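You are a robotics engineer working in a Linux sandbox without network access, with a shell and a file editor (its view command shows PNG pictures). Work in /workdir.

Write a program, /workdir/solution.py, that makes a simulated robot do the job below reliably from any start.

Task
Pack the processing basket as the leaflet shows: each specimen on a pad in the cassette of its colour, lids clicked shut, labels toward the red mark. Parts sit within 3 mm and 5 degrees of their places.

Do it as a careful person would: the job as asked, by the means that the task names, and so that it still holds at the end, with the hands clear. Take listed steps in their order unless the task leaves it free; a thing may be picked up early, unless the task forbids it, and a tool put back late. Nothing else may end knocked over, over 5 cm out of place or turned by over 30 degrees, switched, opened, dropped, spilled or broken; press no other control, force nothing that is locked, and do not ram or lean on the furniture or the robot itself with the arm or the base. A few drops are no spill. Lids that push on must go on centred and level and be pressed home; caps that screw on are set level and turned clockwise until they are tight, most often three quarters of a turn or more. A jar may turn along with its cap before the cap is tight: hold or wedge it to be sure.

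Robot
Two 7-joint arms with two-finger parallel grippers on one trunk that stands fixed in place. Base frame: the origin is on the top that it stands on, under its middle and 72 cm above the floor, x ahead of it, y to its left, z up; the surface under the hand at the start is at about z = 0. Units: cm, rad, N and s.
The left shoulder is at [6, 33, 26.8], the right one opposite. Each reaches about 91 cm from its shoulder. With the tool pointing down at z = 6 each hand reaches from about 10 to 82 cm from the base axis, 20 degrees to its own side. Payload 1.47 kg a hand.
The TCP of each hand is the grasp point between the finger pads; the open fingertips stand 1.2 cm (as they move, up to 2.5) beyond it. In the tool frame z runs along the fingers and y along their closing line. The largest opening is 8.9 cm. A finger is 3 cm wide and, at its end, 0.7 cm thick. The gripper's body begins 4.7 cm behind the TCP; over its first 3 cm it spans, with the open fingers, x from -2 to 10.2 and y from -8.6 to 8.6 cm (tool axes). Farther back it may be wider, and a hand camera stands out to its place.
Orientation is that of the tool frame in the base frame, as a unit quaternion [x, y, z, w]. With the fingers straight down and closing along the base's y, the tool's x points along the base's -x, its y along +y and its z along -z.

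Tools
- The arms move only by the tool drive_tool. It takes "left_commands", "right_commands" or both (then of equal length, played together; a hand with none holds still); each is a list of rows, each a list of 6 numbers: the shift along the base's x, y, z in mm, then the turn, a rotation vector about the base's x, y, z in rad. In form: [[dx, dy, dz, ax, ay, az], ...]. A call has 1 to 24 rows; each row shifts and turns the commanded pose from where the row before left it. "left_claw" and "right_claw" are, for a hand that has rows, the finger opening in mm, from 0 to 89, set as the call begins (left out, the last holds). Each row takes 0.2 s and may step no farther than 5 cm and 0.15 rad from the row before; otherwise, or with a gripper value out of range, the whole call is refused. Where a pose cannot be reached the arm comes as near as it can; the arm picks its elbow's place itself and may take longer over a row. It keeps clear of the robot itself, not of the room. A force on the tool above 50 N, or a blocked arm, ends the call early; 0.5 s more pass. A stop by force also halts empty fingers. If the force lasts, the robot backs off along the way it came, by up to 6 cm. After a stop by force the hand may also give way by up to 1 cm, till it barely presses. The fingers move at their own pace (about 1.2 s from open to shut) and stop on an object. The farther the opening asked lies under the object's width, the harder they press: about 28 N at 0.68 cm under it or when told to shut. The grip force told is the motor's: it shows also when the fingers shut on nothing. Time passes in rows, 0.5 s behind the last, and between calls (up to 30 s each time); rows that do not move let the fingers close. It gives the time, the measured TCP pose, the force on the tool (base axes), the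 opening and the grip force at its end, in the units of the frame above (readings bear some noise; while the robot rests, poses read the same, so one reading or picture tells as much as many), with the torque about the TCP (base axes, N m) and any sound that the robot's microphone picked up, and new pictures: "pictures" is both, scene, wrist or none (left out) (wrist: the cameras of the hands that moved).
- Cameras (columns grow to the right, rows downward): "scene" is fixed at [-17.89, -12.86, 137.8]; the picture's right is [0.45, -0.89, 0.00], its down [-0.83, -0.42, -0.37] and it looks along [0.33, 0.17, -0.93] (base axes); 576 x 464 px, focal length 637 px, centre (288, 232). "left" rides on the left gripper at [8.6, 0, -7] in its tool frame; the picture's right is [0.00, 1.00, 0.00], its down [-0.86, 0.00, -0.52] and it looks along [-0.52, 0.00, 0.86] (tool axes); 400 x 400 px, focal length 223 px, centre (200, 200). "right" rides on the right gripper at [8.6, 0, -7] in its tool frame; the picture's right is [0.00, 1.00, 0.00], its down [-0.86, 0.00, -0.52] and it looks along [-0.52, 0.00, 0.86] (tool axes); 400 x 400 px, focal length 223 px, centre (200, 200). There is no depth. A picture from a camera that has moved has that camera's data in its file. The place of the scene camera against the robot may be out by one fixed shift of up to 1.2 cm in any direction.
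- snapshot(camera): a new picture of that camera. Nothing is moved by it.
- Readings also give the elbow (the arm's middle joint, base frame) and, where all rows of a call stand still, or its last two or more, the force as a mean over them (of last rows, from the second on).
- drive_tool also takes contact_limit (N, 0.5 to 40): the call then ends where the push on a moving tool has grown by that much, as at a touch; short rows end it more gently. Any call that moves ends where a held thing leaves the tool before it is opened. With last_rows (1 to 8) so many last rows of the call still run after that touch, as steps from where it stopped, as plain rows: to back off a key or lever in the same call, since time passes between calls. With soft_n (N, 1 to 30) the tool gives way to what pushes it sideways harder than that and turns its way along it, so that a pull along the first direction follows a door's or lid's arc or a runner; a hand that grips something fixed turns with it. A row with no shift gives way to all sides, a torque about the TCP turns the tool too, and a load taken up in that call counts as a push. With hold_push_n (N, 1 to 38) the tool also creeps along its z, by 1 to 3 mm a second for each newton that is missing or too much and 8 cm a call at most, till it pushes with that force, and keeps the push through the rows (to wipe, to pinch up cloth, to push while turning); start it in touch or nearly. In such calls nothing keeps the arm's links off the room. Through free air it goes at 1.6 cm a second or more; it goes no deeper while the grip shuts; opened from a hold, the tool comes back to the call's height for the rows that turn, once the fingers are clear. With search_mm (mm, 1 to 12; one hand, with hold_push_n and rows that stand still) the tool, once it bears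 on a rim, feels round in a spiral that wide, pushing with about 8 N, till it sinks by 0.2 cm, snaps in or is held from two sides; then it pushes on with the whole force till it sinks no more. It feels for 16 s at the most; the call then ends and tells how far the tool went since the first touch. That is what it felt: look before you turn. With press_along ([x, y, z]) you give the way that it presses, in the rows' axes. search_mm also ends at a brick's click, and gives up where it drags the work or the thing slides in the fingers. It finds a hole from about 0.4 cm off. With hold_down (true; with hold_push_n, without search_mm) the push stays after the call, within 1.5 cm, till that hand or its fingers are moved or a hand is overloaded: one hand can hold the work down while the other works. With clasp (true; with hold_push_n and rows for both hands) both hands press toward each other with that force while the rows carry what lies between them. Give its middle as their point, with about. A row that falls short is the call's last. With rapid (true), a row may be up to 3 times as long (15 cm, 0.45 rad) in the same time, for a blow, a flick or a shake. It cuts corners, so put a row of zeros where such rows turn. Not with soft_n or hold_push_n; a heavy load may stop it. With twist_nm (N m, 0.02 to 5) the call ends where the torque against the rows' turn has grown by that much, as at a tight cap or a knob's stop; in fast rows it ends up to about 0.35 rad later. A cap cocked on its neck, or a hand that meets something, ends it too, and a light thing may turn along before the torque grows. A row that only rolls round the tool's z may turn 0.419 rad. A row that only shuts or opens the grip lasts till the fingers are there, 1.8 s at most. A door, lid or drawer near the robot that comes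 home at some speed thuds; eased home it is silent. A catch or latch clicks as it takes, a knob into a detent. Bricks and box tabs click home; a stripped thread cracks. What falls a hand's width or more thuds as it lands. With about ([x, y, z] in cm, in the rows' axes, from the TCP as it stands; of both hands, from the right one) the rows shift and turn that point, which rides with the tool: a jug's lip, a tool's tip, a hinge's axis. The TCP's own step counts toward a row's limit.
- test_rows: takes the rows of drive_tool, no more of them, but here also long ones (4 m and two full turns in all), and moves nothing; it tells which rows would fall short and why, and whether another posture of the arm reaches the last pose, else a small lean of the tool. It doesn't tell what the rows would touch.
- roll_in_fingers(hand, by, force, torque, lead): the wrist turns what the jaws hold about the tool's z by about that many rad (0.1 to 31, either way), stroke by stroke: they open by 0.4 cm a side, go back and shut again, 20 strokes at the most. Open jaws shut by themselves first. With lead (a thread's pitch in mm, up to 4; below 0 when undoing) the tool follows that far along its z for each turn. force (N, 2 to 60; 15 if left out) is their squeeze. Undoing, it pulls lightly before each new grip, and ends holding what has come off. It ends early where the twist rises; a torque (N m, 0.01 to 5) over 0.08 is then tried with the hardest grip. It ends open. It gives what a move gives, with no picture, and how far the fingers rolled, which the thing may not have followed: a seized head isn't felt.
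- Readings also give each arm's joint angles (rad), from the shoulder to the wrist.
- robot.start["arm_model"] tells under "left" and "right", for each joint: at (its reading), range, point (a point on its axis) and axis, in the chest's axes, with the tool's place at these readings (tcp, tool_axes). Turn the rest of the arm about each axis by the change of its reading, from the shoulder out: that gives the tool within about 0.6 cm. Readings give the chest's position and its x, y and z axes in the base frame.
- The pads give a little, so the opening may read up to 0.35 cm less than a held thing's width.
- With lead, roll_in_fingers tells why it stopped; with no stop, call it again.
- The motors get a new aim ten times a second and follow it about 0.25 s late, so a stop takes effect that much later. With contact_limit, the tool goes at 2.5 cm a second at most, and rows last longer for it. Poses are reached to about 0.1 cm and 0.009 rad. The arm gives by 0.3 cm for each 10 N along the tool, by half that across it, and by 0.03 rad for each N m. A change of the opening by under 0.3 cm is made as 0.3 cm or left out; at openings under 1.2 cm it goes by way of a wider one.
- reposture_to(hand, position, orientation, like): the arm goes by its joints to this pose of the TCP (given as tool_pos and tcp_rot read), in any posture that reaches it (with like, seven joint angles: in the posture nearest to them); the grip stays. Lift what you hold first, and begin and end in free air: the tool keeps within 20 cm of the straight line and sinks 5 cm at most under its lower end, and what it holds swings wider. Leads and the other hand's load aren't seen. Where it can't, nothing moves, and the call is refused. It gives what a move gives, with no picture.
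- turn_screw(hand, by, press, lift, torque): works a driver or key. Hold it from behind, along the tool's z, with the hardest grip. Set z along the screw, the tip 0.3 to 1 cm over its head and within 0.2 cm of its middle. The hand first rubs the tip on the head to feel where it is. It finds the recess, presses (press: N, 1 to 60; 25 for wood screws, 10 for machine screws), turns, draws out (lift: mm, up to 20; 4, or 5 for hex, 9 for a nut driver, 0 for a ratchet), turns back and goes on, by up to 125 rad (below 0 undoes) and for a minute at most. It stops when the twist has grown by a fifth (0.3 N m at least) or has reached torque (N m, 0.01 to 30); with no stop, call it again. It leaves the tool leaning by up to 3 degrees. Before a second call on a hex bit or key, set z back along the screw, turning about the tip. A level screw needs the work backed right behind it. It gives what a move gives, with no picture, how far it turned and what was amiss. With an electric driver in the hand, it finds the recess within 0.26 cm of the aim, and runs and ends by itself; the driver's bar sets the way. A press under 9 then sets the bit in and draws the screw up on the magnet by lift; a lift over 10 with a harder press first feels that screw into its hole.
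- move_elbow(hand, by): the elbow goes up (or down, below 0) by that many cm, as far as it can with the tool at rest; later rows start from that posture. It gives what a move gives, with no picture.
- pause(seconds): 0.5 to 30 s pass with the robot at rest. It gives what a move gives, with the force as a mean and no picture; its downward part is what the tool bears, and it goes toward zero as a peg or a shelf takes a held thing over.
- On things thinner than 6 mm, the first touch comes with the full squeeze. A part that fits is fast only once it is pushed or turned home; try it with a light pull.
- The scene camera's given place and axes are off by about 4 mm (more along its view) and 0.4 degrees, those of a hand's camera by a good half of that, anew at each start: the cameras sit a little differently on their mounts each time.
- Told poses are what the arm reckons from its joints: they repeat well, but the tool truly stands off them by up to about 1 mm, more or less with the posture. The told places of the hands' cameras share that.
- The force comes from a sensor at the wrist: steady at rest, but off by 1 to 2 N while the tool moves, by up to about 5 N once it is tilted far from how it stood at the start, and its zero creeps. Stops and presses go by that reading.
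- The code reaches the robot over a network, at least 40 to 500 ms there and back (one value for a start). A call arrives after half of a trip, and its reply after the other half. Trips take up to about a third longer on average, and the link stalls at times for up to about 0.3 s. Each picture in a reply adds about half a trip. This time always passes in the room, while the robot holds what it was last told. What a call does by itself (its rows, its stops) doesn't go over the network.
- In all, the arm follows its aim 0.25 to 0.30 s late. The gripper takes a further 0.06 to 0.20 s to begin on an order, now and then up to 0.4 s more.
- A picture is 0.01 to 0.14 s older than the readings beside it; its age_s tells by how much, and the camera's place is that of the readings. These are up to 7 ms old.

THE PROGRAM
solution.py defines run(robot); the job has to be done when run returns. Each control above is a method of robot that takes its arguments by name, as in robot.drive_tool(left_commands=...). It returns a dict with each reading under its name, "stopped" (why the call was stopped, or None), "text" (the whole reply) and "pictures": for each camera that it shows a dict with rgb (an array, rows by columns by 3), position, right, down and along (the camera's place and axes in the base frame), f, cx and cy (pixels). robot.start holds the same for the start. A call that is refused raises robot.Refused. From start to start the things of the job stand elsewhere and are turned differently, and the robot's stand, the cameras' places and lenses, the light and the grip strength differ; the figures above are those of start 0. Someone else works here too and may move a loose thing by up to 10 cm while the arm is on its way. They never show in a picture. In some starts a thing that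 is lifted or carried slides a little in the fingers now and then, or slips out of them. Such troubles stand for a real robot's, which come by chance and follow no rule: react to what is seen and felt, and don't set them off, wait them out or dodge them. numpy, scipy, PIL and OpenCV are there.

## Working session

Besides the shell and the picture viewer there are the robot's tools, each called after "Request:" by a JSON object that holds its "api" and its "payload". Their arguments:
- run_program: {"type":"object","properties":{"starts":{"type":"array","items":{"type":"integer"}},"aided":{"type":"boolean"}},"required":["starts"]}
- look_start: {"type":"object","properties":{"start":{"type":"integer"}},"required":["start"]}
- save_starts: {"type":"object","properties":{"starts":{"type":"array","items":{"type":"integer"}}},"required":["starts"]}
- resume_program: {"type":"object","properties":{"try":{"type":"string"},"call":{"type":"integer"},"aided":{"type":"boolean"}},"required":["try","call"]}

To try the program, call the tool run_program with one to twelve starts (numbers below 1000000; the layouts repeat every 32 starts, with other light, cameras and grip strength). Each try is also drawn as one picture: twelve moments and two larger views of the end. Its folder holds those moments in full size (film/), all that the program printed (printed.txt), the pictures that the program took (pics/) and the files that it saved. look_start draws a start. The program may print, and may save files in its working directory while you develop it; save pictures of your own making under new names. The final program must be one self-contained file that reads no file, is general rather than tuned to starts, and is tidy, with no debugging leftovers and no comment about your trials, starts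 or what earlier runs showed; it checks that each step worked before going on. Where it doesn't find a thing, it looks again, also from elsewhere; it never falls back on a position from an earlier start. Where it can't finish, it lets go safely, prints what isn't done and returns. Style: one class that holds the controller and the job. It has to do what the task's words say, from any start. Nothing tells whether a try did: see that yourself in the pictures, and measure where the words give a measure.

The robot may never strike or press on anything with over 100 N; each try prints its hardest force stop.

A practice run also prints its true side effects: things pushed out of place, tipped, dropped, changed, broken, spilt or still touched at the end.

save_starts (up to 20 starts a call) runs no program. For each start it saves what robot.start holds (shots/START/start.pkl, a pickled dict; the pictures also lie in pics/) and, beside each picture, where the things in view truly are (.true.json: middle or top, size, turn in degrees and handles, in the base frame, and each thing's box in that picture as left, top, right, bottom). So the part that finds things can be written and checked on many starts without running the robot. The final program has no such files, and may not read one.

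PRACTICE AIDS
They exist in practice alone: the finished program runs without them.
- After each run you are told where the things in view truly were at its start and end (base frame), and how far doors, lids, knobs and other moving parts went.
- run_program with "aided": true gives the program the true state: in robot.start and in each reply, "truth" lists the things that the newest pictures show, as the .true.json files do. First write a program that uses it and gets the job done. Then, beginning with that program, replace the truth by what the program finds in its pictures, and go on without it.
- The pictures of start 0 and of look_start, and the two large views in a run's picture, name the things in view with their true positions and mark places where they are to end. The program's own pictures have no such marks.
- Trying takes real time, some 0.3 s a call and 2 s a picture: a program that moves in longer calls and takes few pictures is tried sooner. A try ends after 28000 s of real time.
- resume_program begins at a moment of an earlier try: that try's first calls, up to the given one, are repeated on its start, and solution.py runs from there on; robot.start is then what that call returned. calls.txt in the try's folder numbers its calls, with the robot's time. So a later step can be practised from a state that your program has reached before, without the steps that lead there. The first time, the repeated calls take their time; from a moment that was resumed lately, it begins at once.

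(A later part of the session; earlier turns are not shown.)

```bash
cd /workdir; sed -n 420,860p dev/main.py
```

```text
    def travel(self, hand, goal, then=(), later=()):
        """Goes to a pose above everything, in a posture that also serves for the poses that follow then and later."""
        for _, joints in self.plans(hand, [goal, *then, *later]):
            self.rise(hand)
            if abs(joints - self.joints(hand))[4:].max() > 0.8:
                self.stand_off(hand, self.joints(hand))
                if not self.turn_wrist(hand, self.wrist(joints)):
                    continue
                self.stand_off(hand, joints)
            if self.glide(hand, joints, goal) and self.reachable(hand, list(then)):
                return True
        return False

    def park(self, hand):
        """Takes the hand as far to its own side as the walls allow."""
        if hand not in self.parked:
            side = 1 if hand == 'left' else -1
            self.travel(hand, min((self.outward(hand, 26, side * bearing, 30) for bearing in np.arange(0.5, -0.6, -0.1)),
                                  key=self.overhang))
            self.parked.add(hand)

    def make_way(self, hand):
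        self.park(self.other(hand))

    # ------------------------------------------------------------------ pictures

    def look(self, camera):
        """A white-balanced picture with maps of its dark marks and its colours."""
        picture = self.robot.snapshot(camera=camera)['pictures'][camera]
        rgb = picture['rgb'].astype('f4') + 1
        level = rgb.mean(2)
        rgb /= np.median((rgb / level[..., None])[(level > 45) & (level < 235)], 0)
        rgb = cv2.GaussianBlur(rgb, (0, 0), 0.5)
        grey = rgb.mean(2)
        band = cv2.GaussianBlur(grey, (0, 0), 3) - grey
        dark = band / np.sqrt(cv2.GaussianBlur(band ** 2, (0, 0), 5) + (2 + 0.03 * grey) ** 2)
        maps = {'grey': grey, 'dark': np.clip(dark, -1.5, 1.5)}
        hue, saturation, value = cv2.split(cv2.cvtColor(cv2.GaussianBlur(rgb, (0, 0), 0.6), cv2.COLOR_RGB2HSV))
        for name, (_, low, high, least, most) in COLOURS.items():
            vivid = np.clip(np.minimum(saturation - least, most - saturation) * 10 + 0.5, 0, 1)
            maps[name] = ((hue - low) % 360 < high - low) * (value > 22) * vivid
        axes = np.transpose([picture['right'], picture['down'], picture['along']])
        told = frame(picture['position'], Rotation.from_matrix(axes).as_rotvec())
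        lens = np.array([[picture['f'], 0, picture['cx'] - 0.5], [0, picture['f'], picture['cy'] - 0.5], [0, 0, 1]])
        view = Record(rgb=rgb, maps=maps, told=told, eye=told, lens=lens)
        if camera in HANDS:
            half, tip = self.width(camera) / 2, finger_tip(self.width(camera))
            fingers = mirrored((-1.5, 1.5, half - 0.1, half + 1.1, tip - 5, tip), (-2, 2, half + 0.4, 8, -6, tip - 3.2))
            view.eye, view.tool = told @ self.mount[camera], self.tool(camera)
            view.gripper = np.array(fingers + [(-2, 6.8, -9, 9, -9, -6.6)])
        return view

    @staticmethod
    def project(view, points):
        seen = carry(inv(view.eye), points) @ view.lens.T
        return seen[..., :2] / np.maximum(seen[..., 2:], 1e-3)

    def sample(self, view, image, points):
        pixels = self.project(view, points).astype('f4').reshape(len(points), -1, 2)
        return cv2.remap(image, pixels, None, cv2.INTER_LINEAR).reshape(points.shape[:-1])

    def visible(self, view, points, parts):
        """Which points lie in the picture, hidden neither by the parts nor by the gripper."""
        pixels = self.project(view, points)
        seen = ((pixels > 3) & (pixels < np.array(view.rgb.shape[1::-1]) - 4)).all(1)
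        for pose, boxes in [(p.pose, p.shape.solids) for p in parts] + [(view.tool, view.gripper)]:
            enter, leave = pierce(pose, boxes, points, view.eye[:3, 3] - points)
            seen &= ~((enter < leave) & (leave > 0.004) & (enter < 1)).any(0)
        return seen

    @staticmethod
    def placed(parts, pose):
        return [Record(**{**vars(p), 'pose': pose @ p.pose}) for p in parts]

    @staticmethod
    def template(parts):
        """The look of a stack of parts from above: weights on the picture's maps, each at its height."""
        cell = parts[0].shape.cell
        nx, ny = np.ceil((parts[0].shape.size[:2] / 2 + 0.9) / cell).astype(int)
        grid = np.dstack(np.meshgrid(np.arange(-nx, nx + 1) * cell, np.arange(-ny, ny + 1) * cell, 0))
        open_above, layers = np.ones(grid.shape[:2], bool), {}
        for p in reversed(parts):
            x, y, _ = np.moveaxis(carry(inv(p.pose), grid + [0, 0, p.pose[2, 3]]), 2, 0)
            length, breadth, height = p.shape.size
            ring = p.kind == 'specimen'
            outside = np.hypot(x, y) - length / 2 if ring else np.maximum(abs(x) - length / 2, abs(y) - breadth / 2)
            if len(p.shape.marks) and cell < 0.15:
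                ink = sum(np.clip((hx - abs(x - mx)) / cell + 0.5, 0, 1) * np.clip((hy - abs(y - my)) / cell + 0.5, 0, 1)
                          for mx, my, _, hx, hy in p.shape.marks)
                plate = open_above & (outside < (0 if p.kind == 'lid' else -0.4))
                if (ink * plate).sum() > 1:
                    key = 'dark', round(p.pose[2, 3] + p.shape.marks[0, 2], 1)
                    layers[key] = layers.get(key, 0) + (ink - ink[plate].mean()) * plate
            around = (outside > 0.3) & (outside < 0.9)
            for colour, low, high in ((p.colour, -0.45, 0), ('tan', -9, -0.5)) if ring else ((p.colour, -9, 0),):
                inside = open_above & (low < outside) & (outside < high)
                if colour and inside.sum() * cell ** 2 > 3:
                    key = colour, round(p.pose[2, 3] + 0.7 * height, 1)
                    layers[key] = layers.get(key, 0) + (inside / inside.sum() - around / around.sum()) * 4 / cell ** 2
            open_above &= outside > 0
        total = sum(weights[weights > 0].sum() for weights in layers.values())
        return [(name, z, (weights / total).astype('f4')) for (name, z), weights in layers.items()]

    def search(self, views, parts, guess, radius, spread, count=1):
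        """The best (score, pose) matches within radius and spread (rad) of the guess, in its plane."""
        base, layers = parts[0].shape, self.template(parts)
        cell, gap = base.cell, 0.8 * base.size[:2].min()
        reach = int(radius / cell)
        ny, nx = np.array(layers[0][2].shape) // 2 + reach
        matches = []
        for turn in np.arange(-int(spread / base.step), int(spread / base.step) + 1) * base.step:
            pose, scores = guess @ upright(0, 0, 0, turn), 0
            for name, z, weights in layers:
                plane = pose @ [[cell, 0, -nx * cell], [0, cell, -ny * cell], [0, 0, z], [0, 0, 1]]
                flat = sum(cv2.warpPerspective(view.maps[name], view.lens @ (inv(view.eye) @ plane)[:3],
                                               (2 * nx + 1, 2 * ny + 1), flags=cv2.INTER_LINEAR | cv2.WARP_INVERSE_MAP)
                           for view in views)
                scores = scores + cv2.matchTemplate(flat, weights, cv2.TM_CCORR) / len(views)
            for _ in range(count):
                _, score, _, (u, v) = cv2.minMaxLoc(scores)
                matches.append((score, pose @ upright((u - reach) * cell, (v - reach) * cell, 0)))
                cv2.circle(scores, (u, v), int(gap / cell), -9, -1)
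        return distinct(matches, gap)[:count]

    @staticmethod
    def tint(colour, against=None):
        """Weights on red, green and blue that show a colour and ignore grey and the colour against which it lies."""
        def chroma(name):
            rgb = cv2.cvtColor(np.float32([[[COLOURS[name][0], 1, 1]]]), cv2.COLOR_HSV2RGB)[0, 0]
            return (rgb - rgb.mean()) / norm(rgb - rgb.mean())
        weights = chroma(colour)
        if against:
            weights = weights - max(0, weights @ chroma(against)) * chroma(against)
        return weights / (weights @ chroma(colour))

    def outline(self, view, p):
        """Points on a part's outline as the camera sees it, with the directions across and along it."""
        corners = carry(p.pose, p.shape.hull)
        ring = corners[cv2.convexHull(self.project(view, corners).astype('f4'), returnPoints=False)[:, 0]]
        points, along = [], []
        for a, b in zip(ring, np.roll(ring, -1, 0)):
            count = int(norm(b - a) / 0.42)
            points += [a + (b - a) * (k + 0.5) / count for k in range(count)]
            along += [(b - a) / norm(b - a)] * count
        points, along = np.reshape(points, (-1, 3)), np.reshape(along, (-1, 3))
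        across = np.cross(along, points - view.eye[:3, 3])
        across *= (np.sign(((points - corners.mean(0)) * across).sum(1)) / norm(across, axis=1))[:, None]
        return points, across, 0.12 * along

    def probe(self, view, image, points, across, along, half, span):
        """Scans across marks of a given half width, or across outlines (half = 0).

        Each row holds the expected point, the pixel where it was found, the picture's direction across it and a weight.
        """
        offsets = np.linspace(-span, span, 21)

        def profile(shift):
            lines = points[:, None] + across[:, None] * (offsets + shift)[:, None]
            return self.sample(view, image, lines[:, :, None] + along[:, None, None] * [[-1], [0], [1]]).mean(2)

        if half:
            light = profile(half + 0.07) + profile(-half - 0.07)
            contrast = (light - profile(half - 0.07) - profile(0.07 - half)) / (light.mean(1, keepdims=True) + 10)
        else:
            inner = profile(-0.06)
            contrast = (inner - profile(0.06)) / (abs(np.percentile(inner, 75)) + 15)
        peak = contrast.argmax(1).clip(1, len(offsets) - 2)
        before, top, after = (contrast[np.arange(len(points)), peak + k] for k in (-1, 0, 1))
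        nudge = np.clip((after - before) / (4 * top - 2 * before - 2 * after + 1e-6), -1, 1)
        found = points + across * (offsets[peak] + nudge * span / 10)[:, None]
        pixels = self.project(view, found)
        tangent = self.project(view, found + 0.1 * along) - pixels
        weight = (top >= np.maximum(before, after)) * (top > 0.05) * np.clip(top / max(np.median(top), 0.1), 0, 1)
        return np.c_[points, pixels, tangent[:, ::-1] * [1, -1] / norm(tangent, axis=1)[:, None], weight]

    def measure(self, view, parts, span, around, against):
        """Probes the parts' visible marks; the outline serves where there are none, and for a wide span."""
        rows = [np.zeros((0, 8))]
        for p in parts:
            marks = p.shape.marks
            if len(marks) and (span < 0.3 or not p.colour):
                points = carry(p.pose, marks[:, :3])
                for axis in (0, 1):
                    half, across = marks[0, 3 + axis], p.pose[None, :3, axis]
                    along = p.pose[None, :3, 1 - axis] * marks[0, 4 - axis] / 2
                    seen = np.all([self.visible(view, points + side * across * (half + 0.08), parts + around)
                                   for side in (1, -1)], 0)
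                    if seen.any():
                        rows.append(self.probe(view, view.maps['grey'], points[seen], across, along, half,
                                               min(span, 2.5 * half)))
            elif len(parts) == 1:
                points, across, along = self.outline(view, p)
                seen = self.visible(view, points + 0.05 * across, around)
                if seen.any():
                    rows.append(self.probe(view, view.rgb @ self.tint(p.colour, against), points[seen], across[seen],
                                           along[seen], 0, span))
        return np.vstack(rows)

    def fit(self, views, parts, pose, slack, around=(), against=None):
        """Refines a pose by robust least squares; slack is how far it may shift and turn in its own axes.

        The result has the pose, and the count and share of the probes that agree with it.
        """
        rough = parts[0].kind == 'specimen'
        noise, slack = (1.5 if rough else 0.3), np.r_[slack, 0.03 if rough else 1e-5]
        slack[3:] *= (0.2, 0.2, 0.01, 1) if rough else 1
        start, change = pose, np.zeros(7)
        for span in (0.5, 0.35, 0.2, 0.2) if parts[0].colour else (0.28, 0.2):
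            found = [self.measure(view, self.placed(parts, pose), span, list(around), against) for view in views]
            local = [carry(inv(pose), rows[:, :3]) for rows in found]
            weight = np.concatenate([rows[:, 7] for rows in found])

            def errors(x):
                moved = start @ frame(x[:3], x[3:6]) @ np.diag([1 + x[6], 1 + x[6], 1, 1])
                return np.concatenate([((self.project(view, carry(moved, points)) - rows[:, 3:5]) * rows[:, 5:7]).sum(1)
                                       for view, points, rows in zip(views, local, found)])

            for width in np.maximum((12 * span, 5 * span, 0), 2 * noise):
                error = errors(change)
                slopes = np.array([errors(change + step) - error for step in 1e-4 * np.eye(7)]) / 1e-4
                trust = weight / (1 + (error / width) ** 2) / (3 * noise ** 2)
                change = change - np.linalg.solve(slopes * trust @ slopes.T + np.diag(slack ** -2.0),
                                                  slopes * trust @ error + change / slack ** 2)
            pose = start @ frame(change[:3], change[3:6])
        agree = (weight > 0) & (abs(errors(change)) < 2.5 * noise)
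        return Record(pose=pose, count=agree.sum(), probes=len(agree), share=agree.sum() / max(len(agree), 12))

    def lock(self, views, parts, pose, slack, around=(), against=None):
        """A fit that has not slipped by a row of holes or slots: it moves on while a neighbouring one is better."""
        best = self.fit(views, parts, pose, slack, around, against)
        pitch = 0.4 if parts[0].kind in ('cassette', 'lid') else 0.95
        for _ in range(4 if parts[0].colour is None and best.share > 0.4 else 0):
            fits = [self.fit(views, parts, best.pose @ upright(x * pitch, y * pitch, 0), slack, around)
                    for x, y in ((1, 0), (-1, 0), (0, 1), (0, -1))]
            rival = max(fits, key=lambda fit: 3 * fit.count - 2 * fit.probes)
            if 3 * (rival.count - best.count) <= 2 * (rival.probes - best.probes):
                break
            best = rival
        return best

    # ------------------------------------------------------------------ finding things

    def looks_right(self, view, item, pose):
        """Tells apart the things whose marks or outlines are alike."""
        def mean(image, points):
            return self.sample(view, image, carry(pose, points)).mean()

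        if item.kind == 'specimen':
            rim, (low, high) = item.shape.hull[1::2], COLOURS[item.colour][1:3]
            ink = np.float32([[[mean(channel, rim) for channel in cv2.split(view.rgb)]]])
            return low < cv2.cvtColor(ink, cv2.COLOR_RGB2HSV)[0, 0, 0] < high \
                and mean(view.maps['tan'], rim * (0.5, 0.5, 1)) > 0.4
        if item.kind == 'lid':
            return sum(mean(view.maps[colour], item.shape.marks[:, :3]) for colour in COLOURS.keys() - {'tan'}) < 0.5
        if item.kind in PLATES:
            handle = mean(view.maps['grey'], [(x, y, 2.6) for x in (-1.2, 0, 1.2) for y in (-0.2, 0.2)])
            plate = mean(view.maps['grey'], [(x, y, 0.3) for x in (-4.2, -3.2, 3.2, 4.2) for y in (-1.4, 1.4)])
            return (handle < 0.6 * plate) == (item.kind == 'cover')
        return True

    def in_basket(self, pose):
        return self.basket is not None and (abs(carry(inv(self.basket), pose[:3, 3])[:2]) < (9, 4)).all()

    def detect(self, view, item, centre, radius):
        """Poses of parts like this one that lie flat within radius of a point on the table, the surest first."""
        if item.kind in PLATES + ('basket',):
            floor = [part('tier')]
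            matches = [match for z in ((0.8, 1.5, 2.2) if item.kind == 'basket' else (0.3,))
                       for match in self.search([view], floor, upright(*centre, z), radius, np.pi / 2, 4)]
            fits = [self.lock([view], floor, pose, LOOSE[:3] + (0.03, 0.03, 0.1)) for score, pose in matches if score > 0.3]
            poses = [pose for _, pose in distinct([(3 * fit.count - 2 * fit.probes, fit.pose) for fit in fits
                                                   if fit.share > 0.75 and fit.count > 40], 8)]
            if item.kind == 'basket':
                return [raised(pose, -1.5) for pose in sorted(poses, key=lambda pose: -pose[2, 3])
                        if pose[2, 3] > 0.5 and self.looks_right(view, floor[0], pose)]
        else:
            guess = upright(*centre, GRIPS[item.kind].rests[-1], self.tray_yaw)
            matches = self.search([view], [part(item.kind, item.colour)], guess, radius, np.pi / 2, 5)
            poses = [pose for score, pose in matches if score > {'lid': 0.85, 'specimen': 0.42}.get(item.kind, 0.6)]
        return [pose for pose in poses if self.looks_right(view, item, pose) and not self.in_basket(pose)]

    def stations(self, kind):
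        """Hands and poses to look over the bench from, first where this kind most likely lies."""
        tray = {'basket': -5, 'cassette': 24, 'tier': 24, 'cover': 24}.get(kind, -34)
        for x, y in sorted(product((9, -5), (24, -5, -34, -55)), key=lambda spot: abs(spot[1] - tray)):
            spot = self.bench @ upright(x, y, 0)
            hand = min(HANDS, key=lambda hand: self.polar(hand, spot)[0])
            distance, bearing = self.polar(hand, spot)
            if distance < 45:
                yield hand, self.outward(hand, max(distance + 8, 22), bearing, 28)
            else:
                yield hand, self.outward(hand, min(distance - 4, 64), bearing, 24) @ upright(0, 0, 0, 2.8)

    def survey(self, kind, colour):
        """Yields loose parts of one kind: first those seen before, then what shows from one station after another."""
        def known():
            while match := next((p for p in self.sightings if (p.kind, p.colour) == (kind, colour)), None):
                self.sightings = [p for p in self.sightings if p is not match]
                yield match

        yield from known()
        for hand, station in 2 * list(self.stations(kind)):
            self.make_way(hand)
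            if self.overhang(station) < 3 and self.travel(hand, station):
                view = self.look(hand)
                poses = self.detect(view, part(kind, colour), carry(view.tool, (-4, 0, 0))[:2], 30)
                self.sightings += [part(kind, colour, pose) for pose in poses
                                   if ((inv(self.bench) @ pose)[:2, 3] < (32, 52)).all()]
                yield from known()

    def confirm(self, views, item, pose, slack=LOOSE):
        """The fit of a loose part near a pose, or None if the views do not bear it out."""
        turns = (0, np.pi) if item.kind == 'cassette' else (0,)
        fit = max((self.lock(views, [part(item.kind, item.colour)], pose @ upright(0, 0, 0, turn), slack,
                             self.placed(self.packed, self.basket)) for turn in turns), key=lambda fit: fit.count)
        sound = fit.share > (0.88 if item.kind in PLATES else 0.75) and fit.count > 18 and -0.4 < fit.pose[2, 3] < 9
        return fit if sound and self.looks_right(views[0], item, fit.pose) else None

    def recognise(self, views, item):
        """The fit of a part that still lies about as it was last seen, or None."""
        return self.confirm(views, item, self.search(views, [part(item.kind, item.colour)], item.pose, 2, 0.15)[0][1])

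    def inspect(self, view, item):
        """Updates a loose part's pose from a close view: as it was last seen, or else lying flat nearby."""
        fit = self.recognise([view], item)
        if not fit:
            poses = sorted(self.detect(view, item, item.pose[:2, 3], 13), key=lambda pose: apart(pose, item.pose))
            fit = next(filter(None, (self.confirm([view], item, pose) for pose in poses)), None)
        if fit:
            item.pose = self.resting(item, fit.pose)
            self.sightings = [p for p in self.sightings if p.kind != item.kind or apart(p.pose, item.pose) > 2]
        return bool(fit)

    def seek(self, views, item):
        """The fit of a part at any height and slant near its pose, or None; like parts that lie as before don't count."""
        others = [p.pose for p in self.placed(self.packed, self.basket) + self.sightings
                  if (p.kind, p.colour) == (item.kind, item.colour) and apart(p.pose, item.pose) < 17
                  and (fit := self.recognise(views, p)) and abs((fit.pose - p.pose)[2, 3]) < 0.3]
        alone, half = [part(item.kind, item.colour)], item.shape.size[:2].min() / 2
        for slant, ways in ((0, 1), (0.27, 6), (0.55, 12), (0.85, 16)):
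            planes = [frame((*item.pose[:2, 3], z), slant * np.array([np.cos(a), np.sin(a), 0]))
                      @ upright(0, 0, 0, self.tray_yaw)
                      for z in np.arange(0.2 + half * np.sin(slant), 9 if apart(item.pose, self.basket) < 20 else 4, 0.8)
                      for a in np.arange(ways) * 2 * np.pi / ways]
            matches = [(score, pose) for plane in planes for score, pose in self.search(views, alone, plane, 10, np.pi / 2, 3)
                       if score > 0.25 and all(apart(pose, other) > 3 for other in others)]
            fits = [self.confirm(views, item, pose, ASKEW) for _, pose in sorted(matches, key=lambda m: -m[0])[:8]]
            if any(fits):
                return max(filter(None, fits), key=lambda fit: fit.count)
        return None

    def examine(self, item):
        """Updates the pose of a part that is astray from a pair of views, if need be from the other side too."""
        ways = [(hand, upright(*item.pose[:2, 3], 16, yaw_of(self.aim[hand]) + k * np.pi / 4) @ DOWN @ upright(-2, 0, 0))
                for hand in HANDS for k in range(8)]
        ways = sorted(((self.strain(*way) + 2 * (way[0] in self.parked), *way) for way in ways), key=lambda way: way[0])
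        behind = next(way for way in ways if abs(wrap(yaw_of(way[2]) - yaw_of(ways[0][2]))) > 2)
        for strain, item.hand, pose in (ways[0], behind):
            self.make_way(item.hand)
            sides = (side for side in (4, -4, 0, 8, -8) if strain < np.inf and self.travel(item.hand, pose @ upright(0, side, 0)))
            views = [self.look(item.hand) for _ in islice(sides, 2)]
            if views and (fit := self.seek(views, item)):
                item.pose = self.resting(item, fit.pose)
                return True
        return False

    def track_basket(self, view, around=(), wide=True):
        """Updates the basket's pose from a view; False if it does not show."""
        for radius, spread in ((1.5, 0.08), (13, np.pi / 2))[:1 + wide]:
            pose = self.search([view], self.packed, upright(*self.basket[:2, 3], 0, yaw_of(self.basket)), radius, spread)
            fit = self.lock([view], self.packed, pose[0][1], LEVEL, around)
            if fit.share > 0.7 and fit.count > 15:
                self.basket = fit.pose
                return True
        return False

    def find_bench(self):
        """Lays a frame between the tray of the pads and that of the cassettes, with y toward the latter.
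        A tray that the scene camera does not show is looked for in front of its arm."""
        view = self.look('scene')

        def middle(hand, kind, colours):
            spots = [pose[:2, 3] for colour in colours
                     for pose in self.detect(view, part(kind, colour), (45, 0), 60)[:4 // len(colours)]]
            return np.median(spots or [self.outward(hand, 18, 0, 0)[:2, 3]], 0)

        right, left = middle('right', 'pad', ['teal']), middle('left', 'cassette', ['yellow', 'blue', 'orange'])
        self.bench = upright(*(left + right) / 2, 0, np.arctan2(right[0] - left[0], left[1] - right[1]))
        self.tray_yaw = yaw_of(self.bench) - np.pi / 2

    def find_basket(self):
        for seen in self.survey('basket', None):
            self.basket = seen.pose
            if all(self.calibrate(hand) for hand in HANDS[::-1]):
                return
            self.basket, self.mount = None, {hand: np.eye(4) for hand in HANDS}
        raise Setback('the basket was not found')

    def calibrate(self, hand):
        """Circles over the basket to learn how the camera sits on the hand, and on which side the red mark is."""
        self.make_way(hand)
        self.set_opening(hand, 8.9)
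        for _ in range(4):
            views, poses = [], []
            distance, bearing = self.polar(hand, self.basket)
            for twist in np.radians((-135, -45, 45, 135)):
                if self.travel(hand, self.outward(hand, distance, bearing, TRAVEL_Z) @ upright(0, 0, 0, -twist)):
                    view = self.look(hand)
                    if not self.track_basket(view):
                        break
                    views.append(view)
                    poses.append(self.fit([view], self.packed, self.basket, LOOSE).pose)
                    if apart(poses[0], poses[-1]) > 1.5:
                        break
            if len(views) > 2 and self.solve_mount(hand, views, poses):
                return self.read_mark(views)
        return False

    def solve_mount(self, hand, views, poses):
        corners = [(x, y, 1.8) for x in (-6, 6) for y in (-3, 3)]

        def errors(x):
            true = carry(upright(x[6], x[7], 0, x[8]), corners)
            seen = [carry(view.told @ frame(x[:3], x[3:6]) @ inv(view.eye) @ pose, corners)
                    for view, pose in zip(views, poses)]
            return np.r_[np.ravel(seen - true) / 0.06, x[:3] / (0.2, 0.2, 0.45), x[3:6] / 0.004]

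        solution = least_squares(errors, np.r_[np.zeros(6), self.basket[:2, 3], yaw_of(self.basket)])
        if np.sqrt(np.mean(solution.fun ** 2)) > 1.5:
            return False
        x = solution.x
        self.mount[hand], self.basket = frame(x[:3], x[3:6]), upright(x[6], x[7], 0, x[8])
        for view in views:
            view.eye = view.told @ self.mount[hand]
        return True

    def read_mark(self, views):
        """Turns the basket's frame so that the red mark lies at -y."""
        strip = [(x, -y, 0.7) for x in np.linspace(-1.8, 1.8, 9) for y in (4.3, 4.5, 4.7)]
        turned = self.basket @ upright(0, 0, 0, np.pi)
```

```bash
cd /workdir; sed -n 860,1300p dev/main.py
```

```text
        turned = self.basket @ upright(0, 0, 0, np.pi)
        here, there = (max(self.sample(view, view.maps['red'], carry(pose, strip)).mean() for view in views)
                       for pose in (self.basket, turned))
        if there > here:
            self.basket = turned
        return max(here, there) > 2 * min(here, there) + 0.1

    # ------------------------------------------------------------------ picking

    def headroom(self, item, pose, width):
        """How far back along its axis the tool must stay for its fingers to clear the table and the basket."""
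        half = (width + GRIPS[item.kind].room) / 2
        section = [(y, 0) for y in np.arange(width / 2 + 0.1, half + 0.6, 0.25)] + [(half + y, z) for y, z in FLANK]
        points = carry(pose, [(x, side * y, finger_tip(width) - z)
                              for x in np.linspace(-1.5, 1.5, 11) for side in (1, -1) for y, z in section])
        lifts = [0, (points[:, 2].min() - min(item.pose[2, 3], 0.4)) / pose[2, 2]]
        for p in self.placed(self.packed, self.basket) if apart(pose, self.basket) < 20 else ():
            enter, leave = pierce(p.pose, p.shape.solids, points, -pose[:3, 2])
            lifts += list(leave[enter < leave] + 0.05)
        return max(lifts)

    def grasps(self, item):
        """Ways to hold a part: the tool's pose in its frame, the width held, where the fingers go, and a cost.
        Only the proper ones, upright and in the middle, are good to pack with."""
        grip = GRIPS[item.kind]
        for crosswise, flip, side, lean in product((0, 1), (1, -1), (0, 1, -1), (0, -0.2, 0.2, -0.35, 0.4, -0.6, 0.6, 0.8)):
            width, length = (grip.length, grip.width) if crosswise else (grip.width, grip.length)
            if width > 8.5:
                continue
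            tips = 0.15 if crosswise and item.kind == 'cassette' else grip.tips
            middle = upright(0, 0, tips, grip.across + (crosswise + flip - 1) * np.pi / 2) @ DOWN
            pose = (middle @ frame((flip * side * min(1.7, length / 2 - 1), 0, 0), (0, lean, 0))
                    @ upright(np.clip(5 * lean, -1.5, 1.5), 0, -finger_tip(width)))
            lift = self.headroom(item, item.pose @ pose, width)
            pose = pose @ upright(0, 0, -lift)
            edge = np.linspace(-length / 2, length / 2, 41) * (item.kind != 'specimen')
            x, _, z = carry(inv(pose) @ middle, [(x, 0, tips - item.shape.size[2]) for x in edge]).T
            bite = finger_tip(width) - z[abs(x) < 1.5].min(initial=9)
            if bite > 0.15:
                makeshift = 1.5 * crosswise + abs(side) + 3 * abs(lean)
                yield Record(pose=pose, width=width, spot=(crosswise, side), proper=not makeshift,
                             cost=makeshift + 3 * bool(makeshift) + min(lift / bite, 1 / bite))

    @staticmethod
    def alike(item, pose):
        """The poses in which a part looks and fits as in this one."""
        return [pose @ upright(0, 0, 0, turn) for turn in np.arange(0, 6, item.shape.period)]

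    def hover(self, item, target, failed):
        """Brings over the part the hand that can most easily take it, shunning the spots where it failed."""
        def way(hand, grasp):
            low = item.pose @ grasp.pose
            alone = self.strain(hand, low)
            places = self.alike(item, self.basket @ target) if grasp.proper and alone < np.inf else []
            cost, later = min([(alone + 3 + 3 * grasp.proper, [])] + [(self.strain(hand, low, pose @ grasp.pose),
                              [pose @ grasp.pose]) for pose in places], key=lambda option: option[0])
            return cost + grasp.cost + 3 * failed.count(grasp.spot) + 0.3 * (hand in self.parked), hand, grasp, later

        grasps = list(self.grasps(item))
        for choice, limit in (([grasp for grasp in grasps if grasp.proper], 7), (grasps, 40)):
            ways = sorted((way(hand, grasp) for hand in HANDS for grasp in choice), key=lambda way: way[0])
            for cost, item.hand, item.grasp, later in ways[:8]:
                low = item.pose @ item.grasp.pose
                if cost < limit:
                    self.make_way(item.hand)
                    self.rise(item.hand)
                    if item.hand not in item.spots and not (item.grasp.proper and self.lies_flat(item)):
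                        item.spots[item.hand] = self.clear_spots(item)
                    self.set_opening(item.hand, item.grasp.width + GRIPS[item.kind].room)
                    if self.travel(item.hand, self.above(low, 7), [low], later):
                        return True
        return False

    @staticmethod
    def resting(item, pose):
        """Snaps a measured pose to the surface that the part lies on."""
        rest = min(GRIPS[item.kind].rests, key=lambda z: abs(z - pose[2, 3]))
        if tilt_of(pose) > (0.2 if item.kind == 'specimen' else 0.07):
            return pose
        return upright(*pose[:2, 3], rest if abs(rest - pose[2, 3]) < 0.25 else pose[2, 3], yaw_of(pose))

    @staticmethod
    def lies_flat(item):
        return item.pose[2, 3] in GRIPS[item.kind].rests

    def pick(self, item, target):
        """Looks until the part is found lying still, then takes it, unless it has fallen into its place.
        False if it is not there or cannot be taken."""
        failed = []
        for _ in range(7):
            if item.astray and not self.examine(item):
                return False
            if item.astray and not item.stuck and self.is_lodged(item, target):
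                return True
            if not self.hover(item, target, failed):
                break
            before, high = item.pose, self.look(item.hand)
            if not item.astray and not self.inspect(high, item):
                item.astray = True
            elif apart(before, item.pose) < 2 and norm(turn_of(inv(before) @ item.pose)) < 0.3 \
                    and self.crowding(item.hand, item.pose @ item.grasp.pose) < np.inf:
                if self.close_on(item, high, 0.1 * bool(failed)):
                    return True
                failed.append(item.grasp.spot)
        if self.in_basket(item.pose):
            self.sightings.insert(0, part(item.kind, item.colour, item.pose, astray=True))
        return False

    def close_on(self, item, high, sink):
        """Comes down on a part, looking again from close by, then grips it (deeper by sink) and lifts it a little."""
        hand, grasp, grip = item.hand, item.grasp, GRIPS[item.kind]
        ready = grasp.pose @ upright(0, 0, grip.tips - item.shape.size[2] - 1.3)
        if self.feel(hand, item.pose @ ready, 0.5, 8):
            return False
        fit = self.fit([high, self.look(hand)], [part(item.kind, item.colour)], item.pose, LOOSE,
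                       self.placed(self.packed, self.basket))
        if fit.share > 0.7:
            item.pose = self.resting(item, fit.pose)
        elif not item.astray:
            return False
        low = item.pose @ grasp.pose @ upright(0, 0, sink)
        self.feel(hand, item.pose @ ready, 0.5, 8)
        if not self.feel(hand, low, 0.25) and norm(miss := (low - self.tool(hand))[:3, 3]) > 0.1:
            self.feel(hand, frame(miss) @ low)
        if self.tool(hand)[2, 3] < low[2, 3] + 0.3:
            self.set_opening(hand, grasp.width - grip.squeeze)
            if abs(self.width(hand) - grasp.width) < 0.25:
                if item.kind == 'pad' and item.pose[2, 3] == grip.rests[-1] and not item.astray:
                    self.tray_yaw += wrap(yaw_of(item.pose) - self.tray_yaw, np.pi)
                item.origin, item.pose = item.pose, inv(self.tool(hand)) @ item.pose
                item.pose[1, 3] = 0
                self.held, self.clicked = item, False
                if not self.feel(hand, self.aim[hand] @ upright(0, 0, -2.5), 0.5, 8):
                    return True
                self.held, item.pose, item.astray = None, item.origin, True
            self.set_opening(hand, grasp.width + grip.room)
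        return False

    def check_hold(self, hand):
        item = self.held
        if item and item.hand == hand and self.width(hand) < item.grasp.width - GRIPS[item.kind].squeeze + 0.12:
            self.held = None
            self.sightings.insert(0, part(item.kind, item.colour, self.tool(hand) @ item.pose, astray=True))
            raise Setback(f'the {item.kind} left the fingers')

    def let_go(self):
        item, self.held = self.held, None
        self.set_opening(item.hand, item.grasp.width + 0.7)
        self.move(item.hand, self.aim[item.hand] @ upright(0, 0, -2), step=0.7)

    def clear_spots(self, item):
        """Looks round for poses on the table with only plain surface under and around the part, the nearest first."""
        hand, half, spots = item.hand, item.shape.size[:2] / 2 + 2, []
        patch = np.array([(x, y, 0.2) for x, y in product(*(np.linspace(-h, h, int(6 * h)) for h in half))])
        for bearing in sorted((-0.8, -0.3, 0.3, 0.8), key=lambda bearing: abs(bearing - self.polar(hand, item.pose)[1])):
            station = self.outward(hand, 42, bearing, 24)
            if len(spots) > 8 or self.overhang(station) or not self.travel(hand, station):
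                continue
            view = self.look(hand)
            smooth = cv2.GaussianBlur(np.log(view.rgb + 10), (0, 0), 1)
            busy = cv2.morphologyEx(smooth, cv2.MORPH_GRADIENT, np.ones((3, 3))).max(2)
            for x, y, yaw in product(range(-22, 15, 2), range(-26, 27, 2), np.arange(4) * np.pi / 4):
                pose = upright(*carry(view.tool, (x, y, 0))[:2], 0, self.tray_yaw + yaw)
                if 22 < self.polar(hand, pose)[0] < 56 and apart(pose, self.basket) > 11 + half.max() \
                        and ((inv(self.bench) @ pose)[:2, 3] < (30, 38)).all() \
                        and self.sample(view, busy, carry(pose, patch)).max() < 0.1 \
                        and self.visible(view, carry(pose, patch), []).all():
                    spots.append((-apart(pose, item.pose) - apart(pose, self.basket), pose))
        return [pose for _, pose in distinct(spots, 3)[:8]]

    def set_aside(self):
        """Puts the held part down where it can be taken anew: on a clear spot, back where it lay, or right below."""
        item = self.held
        lows = [min((spot @ upright(0, 0, 0, turn) @ inv(item.pose) for turn in (0, np.pi)),
                    key=lambda pose: self.strain(item.hand, pose)) for spot in item.spots.get(item.hand, ())]
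        lows = [low for low in lows if self.strain(item.hand, low) < 10] + [item.origin @ inv(item.pose)]
        for low in lows + [at_height(self.aim[item.hand], 3)]:
            with suppress(Setback):
                if self.held and self.travel(item.hand, self.above(low), [low]) and (
                        self.feel(item.hand, raised(low, 1.5), 0.5, 8) or self.feel(item.hand, raised(low, -1), 0.3)):
                    self.sightings.insert(0, part(item.kind, item.colour, self.tool(item.hand) @ item.pose))
                    self.let_go()

    # ------------------------------------------------------------------ placing

    def measure_hold(self, view, against=None):
        """Updates how the part sits in the fingers; returns it as it stands in the room."""
        item = self.held
        alone, expected = [part(item.kind, item.colour)], view.tool @ item.pose
        axis = int(GRIPS[item.kind].across == 0)
        slack = np.array([0.5, 0.5, 0.1 if item.kind == 'pad' else 0.3, 0.005, 0.005, 0.005])
        slack[axis], slack[3 + axis] = 0.04, 0.06
        best = self.fit([view], alone, expected, slack, against=against)
        if best.share < 0.85 or len(item.shape.marks):
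            guesses = [raised(expected, -drop) @ frame(turn=pitch * np.eye(3)[axis])
                       for drop in (0, 0.35, 0.7) for pitch in (0, 0.06, -0.06, 0.13, -0.13)]
            pose = max((self.search([view], alone, guess, 1.5, 0)[0] for guess in guesses), key=lambda match: match[0])[1]
            best = max(best, self.fit([view], alone, pose, slack, against=against), key=lambda fit: fit.count)
        if best.share < 0.5:
            raise Setback(f'the {item.kind} is not seen in the fingers')
        item.pose = inv(view.tool) @ best.pose
        slip = item.pose @ item.grasp.pose
        if tilt_of(slip) > 0.16 or norm(slip[:2, 3]) > 1:
            raise Setback(f'the {item.kind} has slid too far in the fingers')
        return part(item.kind, item.colour, best.pose)

    def release_pose(self, item, target):
        """The tool pose at which the held part is let go: seated, or with the fingertips on its cassette's rim."""
        pose = target @ inv(item.pose)
        if item.kind in INLAYS:
            rim = self.basket[2, 3] + self.cassette_at(inv(self.basket) @ target).pose[2, 3] + 1.7
            pose = at_height(pose, rim + finger_tip(self.width(item.hand)))
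        return raised(pose, 0.1) if item.kind == 'lid' else pose

    def cassette_at(self, target):
        """The uppermost cassette on the target's side of the basket."""
        return [p for p in self.packed if p.kind == 'cassette' and p.pose[0, 3] * target[0, 3] > 0][-1]

    def backdrop(self, item, target):
        """The colour against which a part shows in its place."""
        return self.cassette_at(target).colour if item.kind == 'pad' else 'teal' if item.kind == 'specimen' else None

    def viewpoints(self, item, low):
        """Poses near the place of release from which the camera sees past the held part."""
        top = at_height(low, max(self.above(low)[2, 3], low[2, 3] + 5.5))
        if item.kind in PLATES:
            return sorted((top @ upright(-3, side * 12, 0) for side in (1, -1)), key=lambda pose: self.strain(item.hand, pose))
        return [top @ upright(-back, 0, 0) for back in (5, 2.5, 0)]

    def approach(self, item, target):
        """Carries the part to a viewpoint at the basket and looks until the basket is found standing still."""
        hand = item.hand
        for _ in range(5):
            before = self.basket
            goals = sorted(self.alike(item, target), key=lambda goal: self.strain(hand, before @ goal @ inv(item.pose)))
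            for goal in goals:
                low = self.release_pose(item, before @ goal)
                if any(self.travel(hand, pose, [at_height(low, pose[2, 3]), low]) for pose in self.viewpoints(item, low)):
                    break
            else:
                raise Setback(f'the place of the {item.kind} is out of reach')
            view = self.look(hand)
            held = self.measure_hold(view)
            if not self.track_basket(view, [held]):
                self.seek_basket(hand)
            elif apart(before, self.basket) < 0.5 and abs(wrap(yaw_of(before) - yaw_of(self.basket))) < 0.06:
                return goal
        raise Setback('the basket was not found standing still')

    def seek_basket(self, hand):
        """Looks for the basket from higher up and from the sides."""
        for x, y in ((-4, 0), (-4, 12), (-4, -12), (8, 0), (-14, 0)):
            pose = at_height(frame((self.basket - self.aim[hand])[:3, 3]) @ self.aim[hand], 20) @ upright(x, y, 0)
            if self.travel(hand, pose):
                view = self.look(hand)
                if self.track_basket(view, self.placed([self.held], view.tool) if self.held else []):
                    return
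        raise Setback('the basket is lost from sight')

    def settle(self, hand, goal):
        """Moves to a pose and takes out what the arm then misses of it."""
        self.move(hand, goal)
        for _ in range(2):
            miss = (goal - self.tool(hand))[:3, 3] * (1, 1, 0)
            if norm(miss) > 0.05:
                self.move(hand, frame(miss) @ self.aim[hand])

    def lower(self, item, goal):
        """Sets the held part down, feeling round if it catches on an edge; False if it does not get there."""
        hand, grip = item.hand, GRIPS[item.kind]
        low = self.release_pose(item, self.basket @ goal)
        self.move(hand, at_height(low, self.aim[hand][2, 3]))
        if self.feel(hand, raised(low, grip.entry), 0.5, 8):
            return False
        view = self.look(hand)
        held = self.measure_hold(view, self.backdrop(item, goal))
        fit = self.fit([view], self.packed, self.basket, LEVEL, [held])
        if fit.probes > 30 and fit.share < 0.4:
            return False
        low = self.release_pose(item, self.basket @ goal)
        self.settle(hand, raised(low, grip.entry - 0.3))
        for x, y in NUDGES:
            if x or y:
                self.settle(hand, at_height(low @ upright(x, y, 0), self.aim[hand][2, 3] + 0.3))
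            self.feel(hand, at_height(self.aim[hand], low[2, 3] - 0.5))
            gap = self.tool(hand)[2, 3] - low[2, 3]
            if gap < grip.play:
                if item.kind not in INLAYS and gap > 0.2:
                    self.drive(hand, [self.aim[hand]] * int(6 + 5 * gap), hold_push_n=10)
                return gap > -0.4
        return False

    def place(self, item, target):
        """Brings the held part to its place and lets go."""
        for _ in range(2):
            goal = self.approach(item, target)
            if self.lower(item, goal):
                self.let_go()
                item.pose = self.basket @ goal
                return
        raise Setback(f'the {item.kind} did not go into its place')

    def offset(self, item, target):
        """The pose of a loose part relative to its place."""
        offset = inv(self.basket @ target) @ item.pose
        turn = yaw_of(offset)
        return offset @ upright(0, 0, 0, wrap(turn, item.shape.period) * (item.kind != 'specimen') - turn)

    def is_lodged(self, item, target):
        """Whether a loose part lies so near its place that it can be slid or pressed home."""
        offset = self.offset(item, target)
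        if item.kind in INLAYS:
            return norm(offset[:2, 3]) < 1.6 and offset[2, 3] < 1 and abs(yaw_of(offset)) < 0.3
        return norm(offset[:2, 3]) < 0.33 and offset[2, 3] < GRIPS[item.kind].play and abs(yaw_of(offset)) < 0.07

    def view_seat(self, item):
        """Updates the pose of a part that should lie in its place; False if it does not show there."""
        hand, back = item.hand, 0 if item.kind in PLATES else 4.5
        goal = inv(self.basket) @ item.pose
        self.rise(hand, 3.5)
        viewpoint = at_height(frame((item.pose - self.aim[hand])[:3, 3]) @ self.aim[hand], self.aim[hand][2, 3]) @ upright(-back, 0, 0)
        if self.reachable(hand, [viewpoint]):
            self.move(hand, viewpoint)
        view = self.look(hand)
        if back:
            self.track_basket(view, [item], wide=False)
        inlay = item.kind in INLAYS
        slack = (0.3, 0.3, 0.05, 0.01, 0.01, 0.05) if inlay else (0.3, 0.3, 0.3, 0.05, 0.05, 0.05)
        fit = self.lock([view], [part(item.kind, item.colour if inlay else None)], self.basket @ goal, slack,
                        self.placed(self.packed, self.basket), self.backdrop(item, goal))
        if fit.share > 0.6:
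            item.pose = fit.pose
        return fit.share > 0.6

    def touch(self, item):
        """Sets the shut fingertips on the middle of a part in the basket."""
        hand = item.hand
        self.set_opening(hand, 0)
        face = upright(*carry(item.pose, (0, 0, GRIPS[item.kind].press)), yaw_of(self.basket))
        lows = [raised(face, finger_tip(0)) @ upright(0, 0, 0, turn) @ DOWN for turn in (np.pi / 2, -np.pi / 2)]
        for low in sorted(lows, key=lambda pose: norm(turn_of(inv(self.aim[hand]) @ pose))):
            if self.travel(hand, self.above(low, 3), [low]):
                if self.feel(hand, raised(low, 0.7), 0.5, 8) or self.feel(hand, raised(low, -1)):
                    return True
        return False

    def press(self, item, *forces):
        """Presses a part home with one force after another; True once it has clicked."""
        for force in forces if self.touch(item) else ():
            if not self.clicked:
                self.drive(item.hand, [self.aim[item.hand]] * 6, hold_push_n=force)
        return self.clicked

    def slide(self, item, target):
        """Draws a pad or specimen to its place under a light push."""
        goal = item.pose @ inv(self.offset(item, target))
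        if self.touch(item):
            start = self.aim[item.hand]
            end = at_height(goal @ inv(levelled(item.pose)) @ start, start[2, 3])
            self.drive(item.hand, [start] * 3 + self.between(start, end, 0.12) + [end] * 3, hold_push_n=4)
            item.pose = goal

    def seat(self, item, target):
        """Makes sure that the part sits in its place, sliding or pressing it home if need be."""
        for limit in (0.16, 0.2, 0.24, 0.28):
            if not ((self.view_seat(item) or self.examine(item)) and self.is_lodged(item, target)):
                break
            offset = self.offset(item, target)
            home = abs(offset[2, 3]) / 0.35 + tilt_of(offset) / 0.09 < 1.3
            if item.kind == 'lid':
                home = home and self.press(item, 14, 26, 38)
            elif item.kind in INLAYS:
                home = home and norm(offset[:2, 3]) < (limit if item.kind == 'specimen' else 0.28)
                if not home:
                    self.slide(item, target)
            elif not home:
                self.press(item, 14)
                item.pose = item.pose @ inv(offset)
            if home:
                return self.packed.append(part(item.kind, item.colour, target @ at_height(levelled(offset), 0)))
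        self.sightings.insert(0, part(item.kind, item.colour, item.pose, astray=True, stuck=True))
        raise Setback(f'the {item.kind} does not sit in its place')

    def note(self, *_):
        pass

    def install(self, kind, colour, target):
        """Fetches a part and puts it at the target, a pose in the basket's frame."""
        problem = Setback(f'no {kind} was found that could be taken')
        for item in islice(self.survey(kind, colour), 12):
            try:
                if self.pick(item, target):
                    if self.held and item.grasp.proper:
                        self.place(item, target)
                    if not self.held:
                        return self.seat(item, target)
            except Setback as setback:
                problem = setback
                self.note(setback)
            if self.held:
                self.set_aside()
            if self.held:
                break
        raise problem

    # ------------------------------------------------------------------ the job

    def run(self):
        try:
            self.find_bench()
            self.find_basket()
            for kind, colour, x, z in LEAFLET:
                target = upright(x, 0, z)
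                if kind in INLAYS + ('lid',):
                    target = self.cassette_at(target).pose @ upright(0, CAVITY_Y, z)
                if kind == 'specimen':
                    target[:2, 3] = (target[:2, 3] + (x, CAVITY_Y)) / 2
                self.install(kind, colour, target)
            print('The basket is packed.')
        except Setback as setback:
            left = [f'{colour} {kind}' if colour else kind for kind, colour, *_ in LEAFLET[len(self.packed) - 1:]]
            print(f'Stopped, as {setback}. Not packed:', ', '.join(left))
        self.withdraw()

    def withdraw(self):
        """Puts down what is still held and takes both hands out of the way."""
        if self.held:
            self.set_aside()
        for hand in sorted(HANDS, key=lambda hand: hand in self.parked):
            with suppress(Setback):
                self.park(hand)


def run(robot):
    BasketPacker(robot).run()
```

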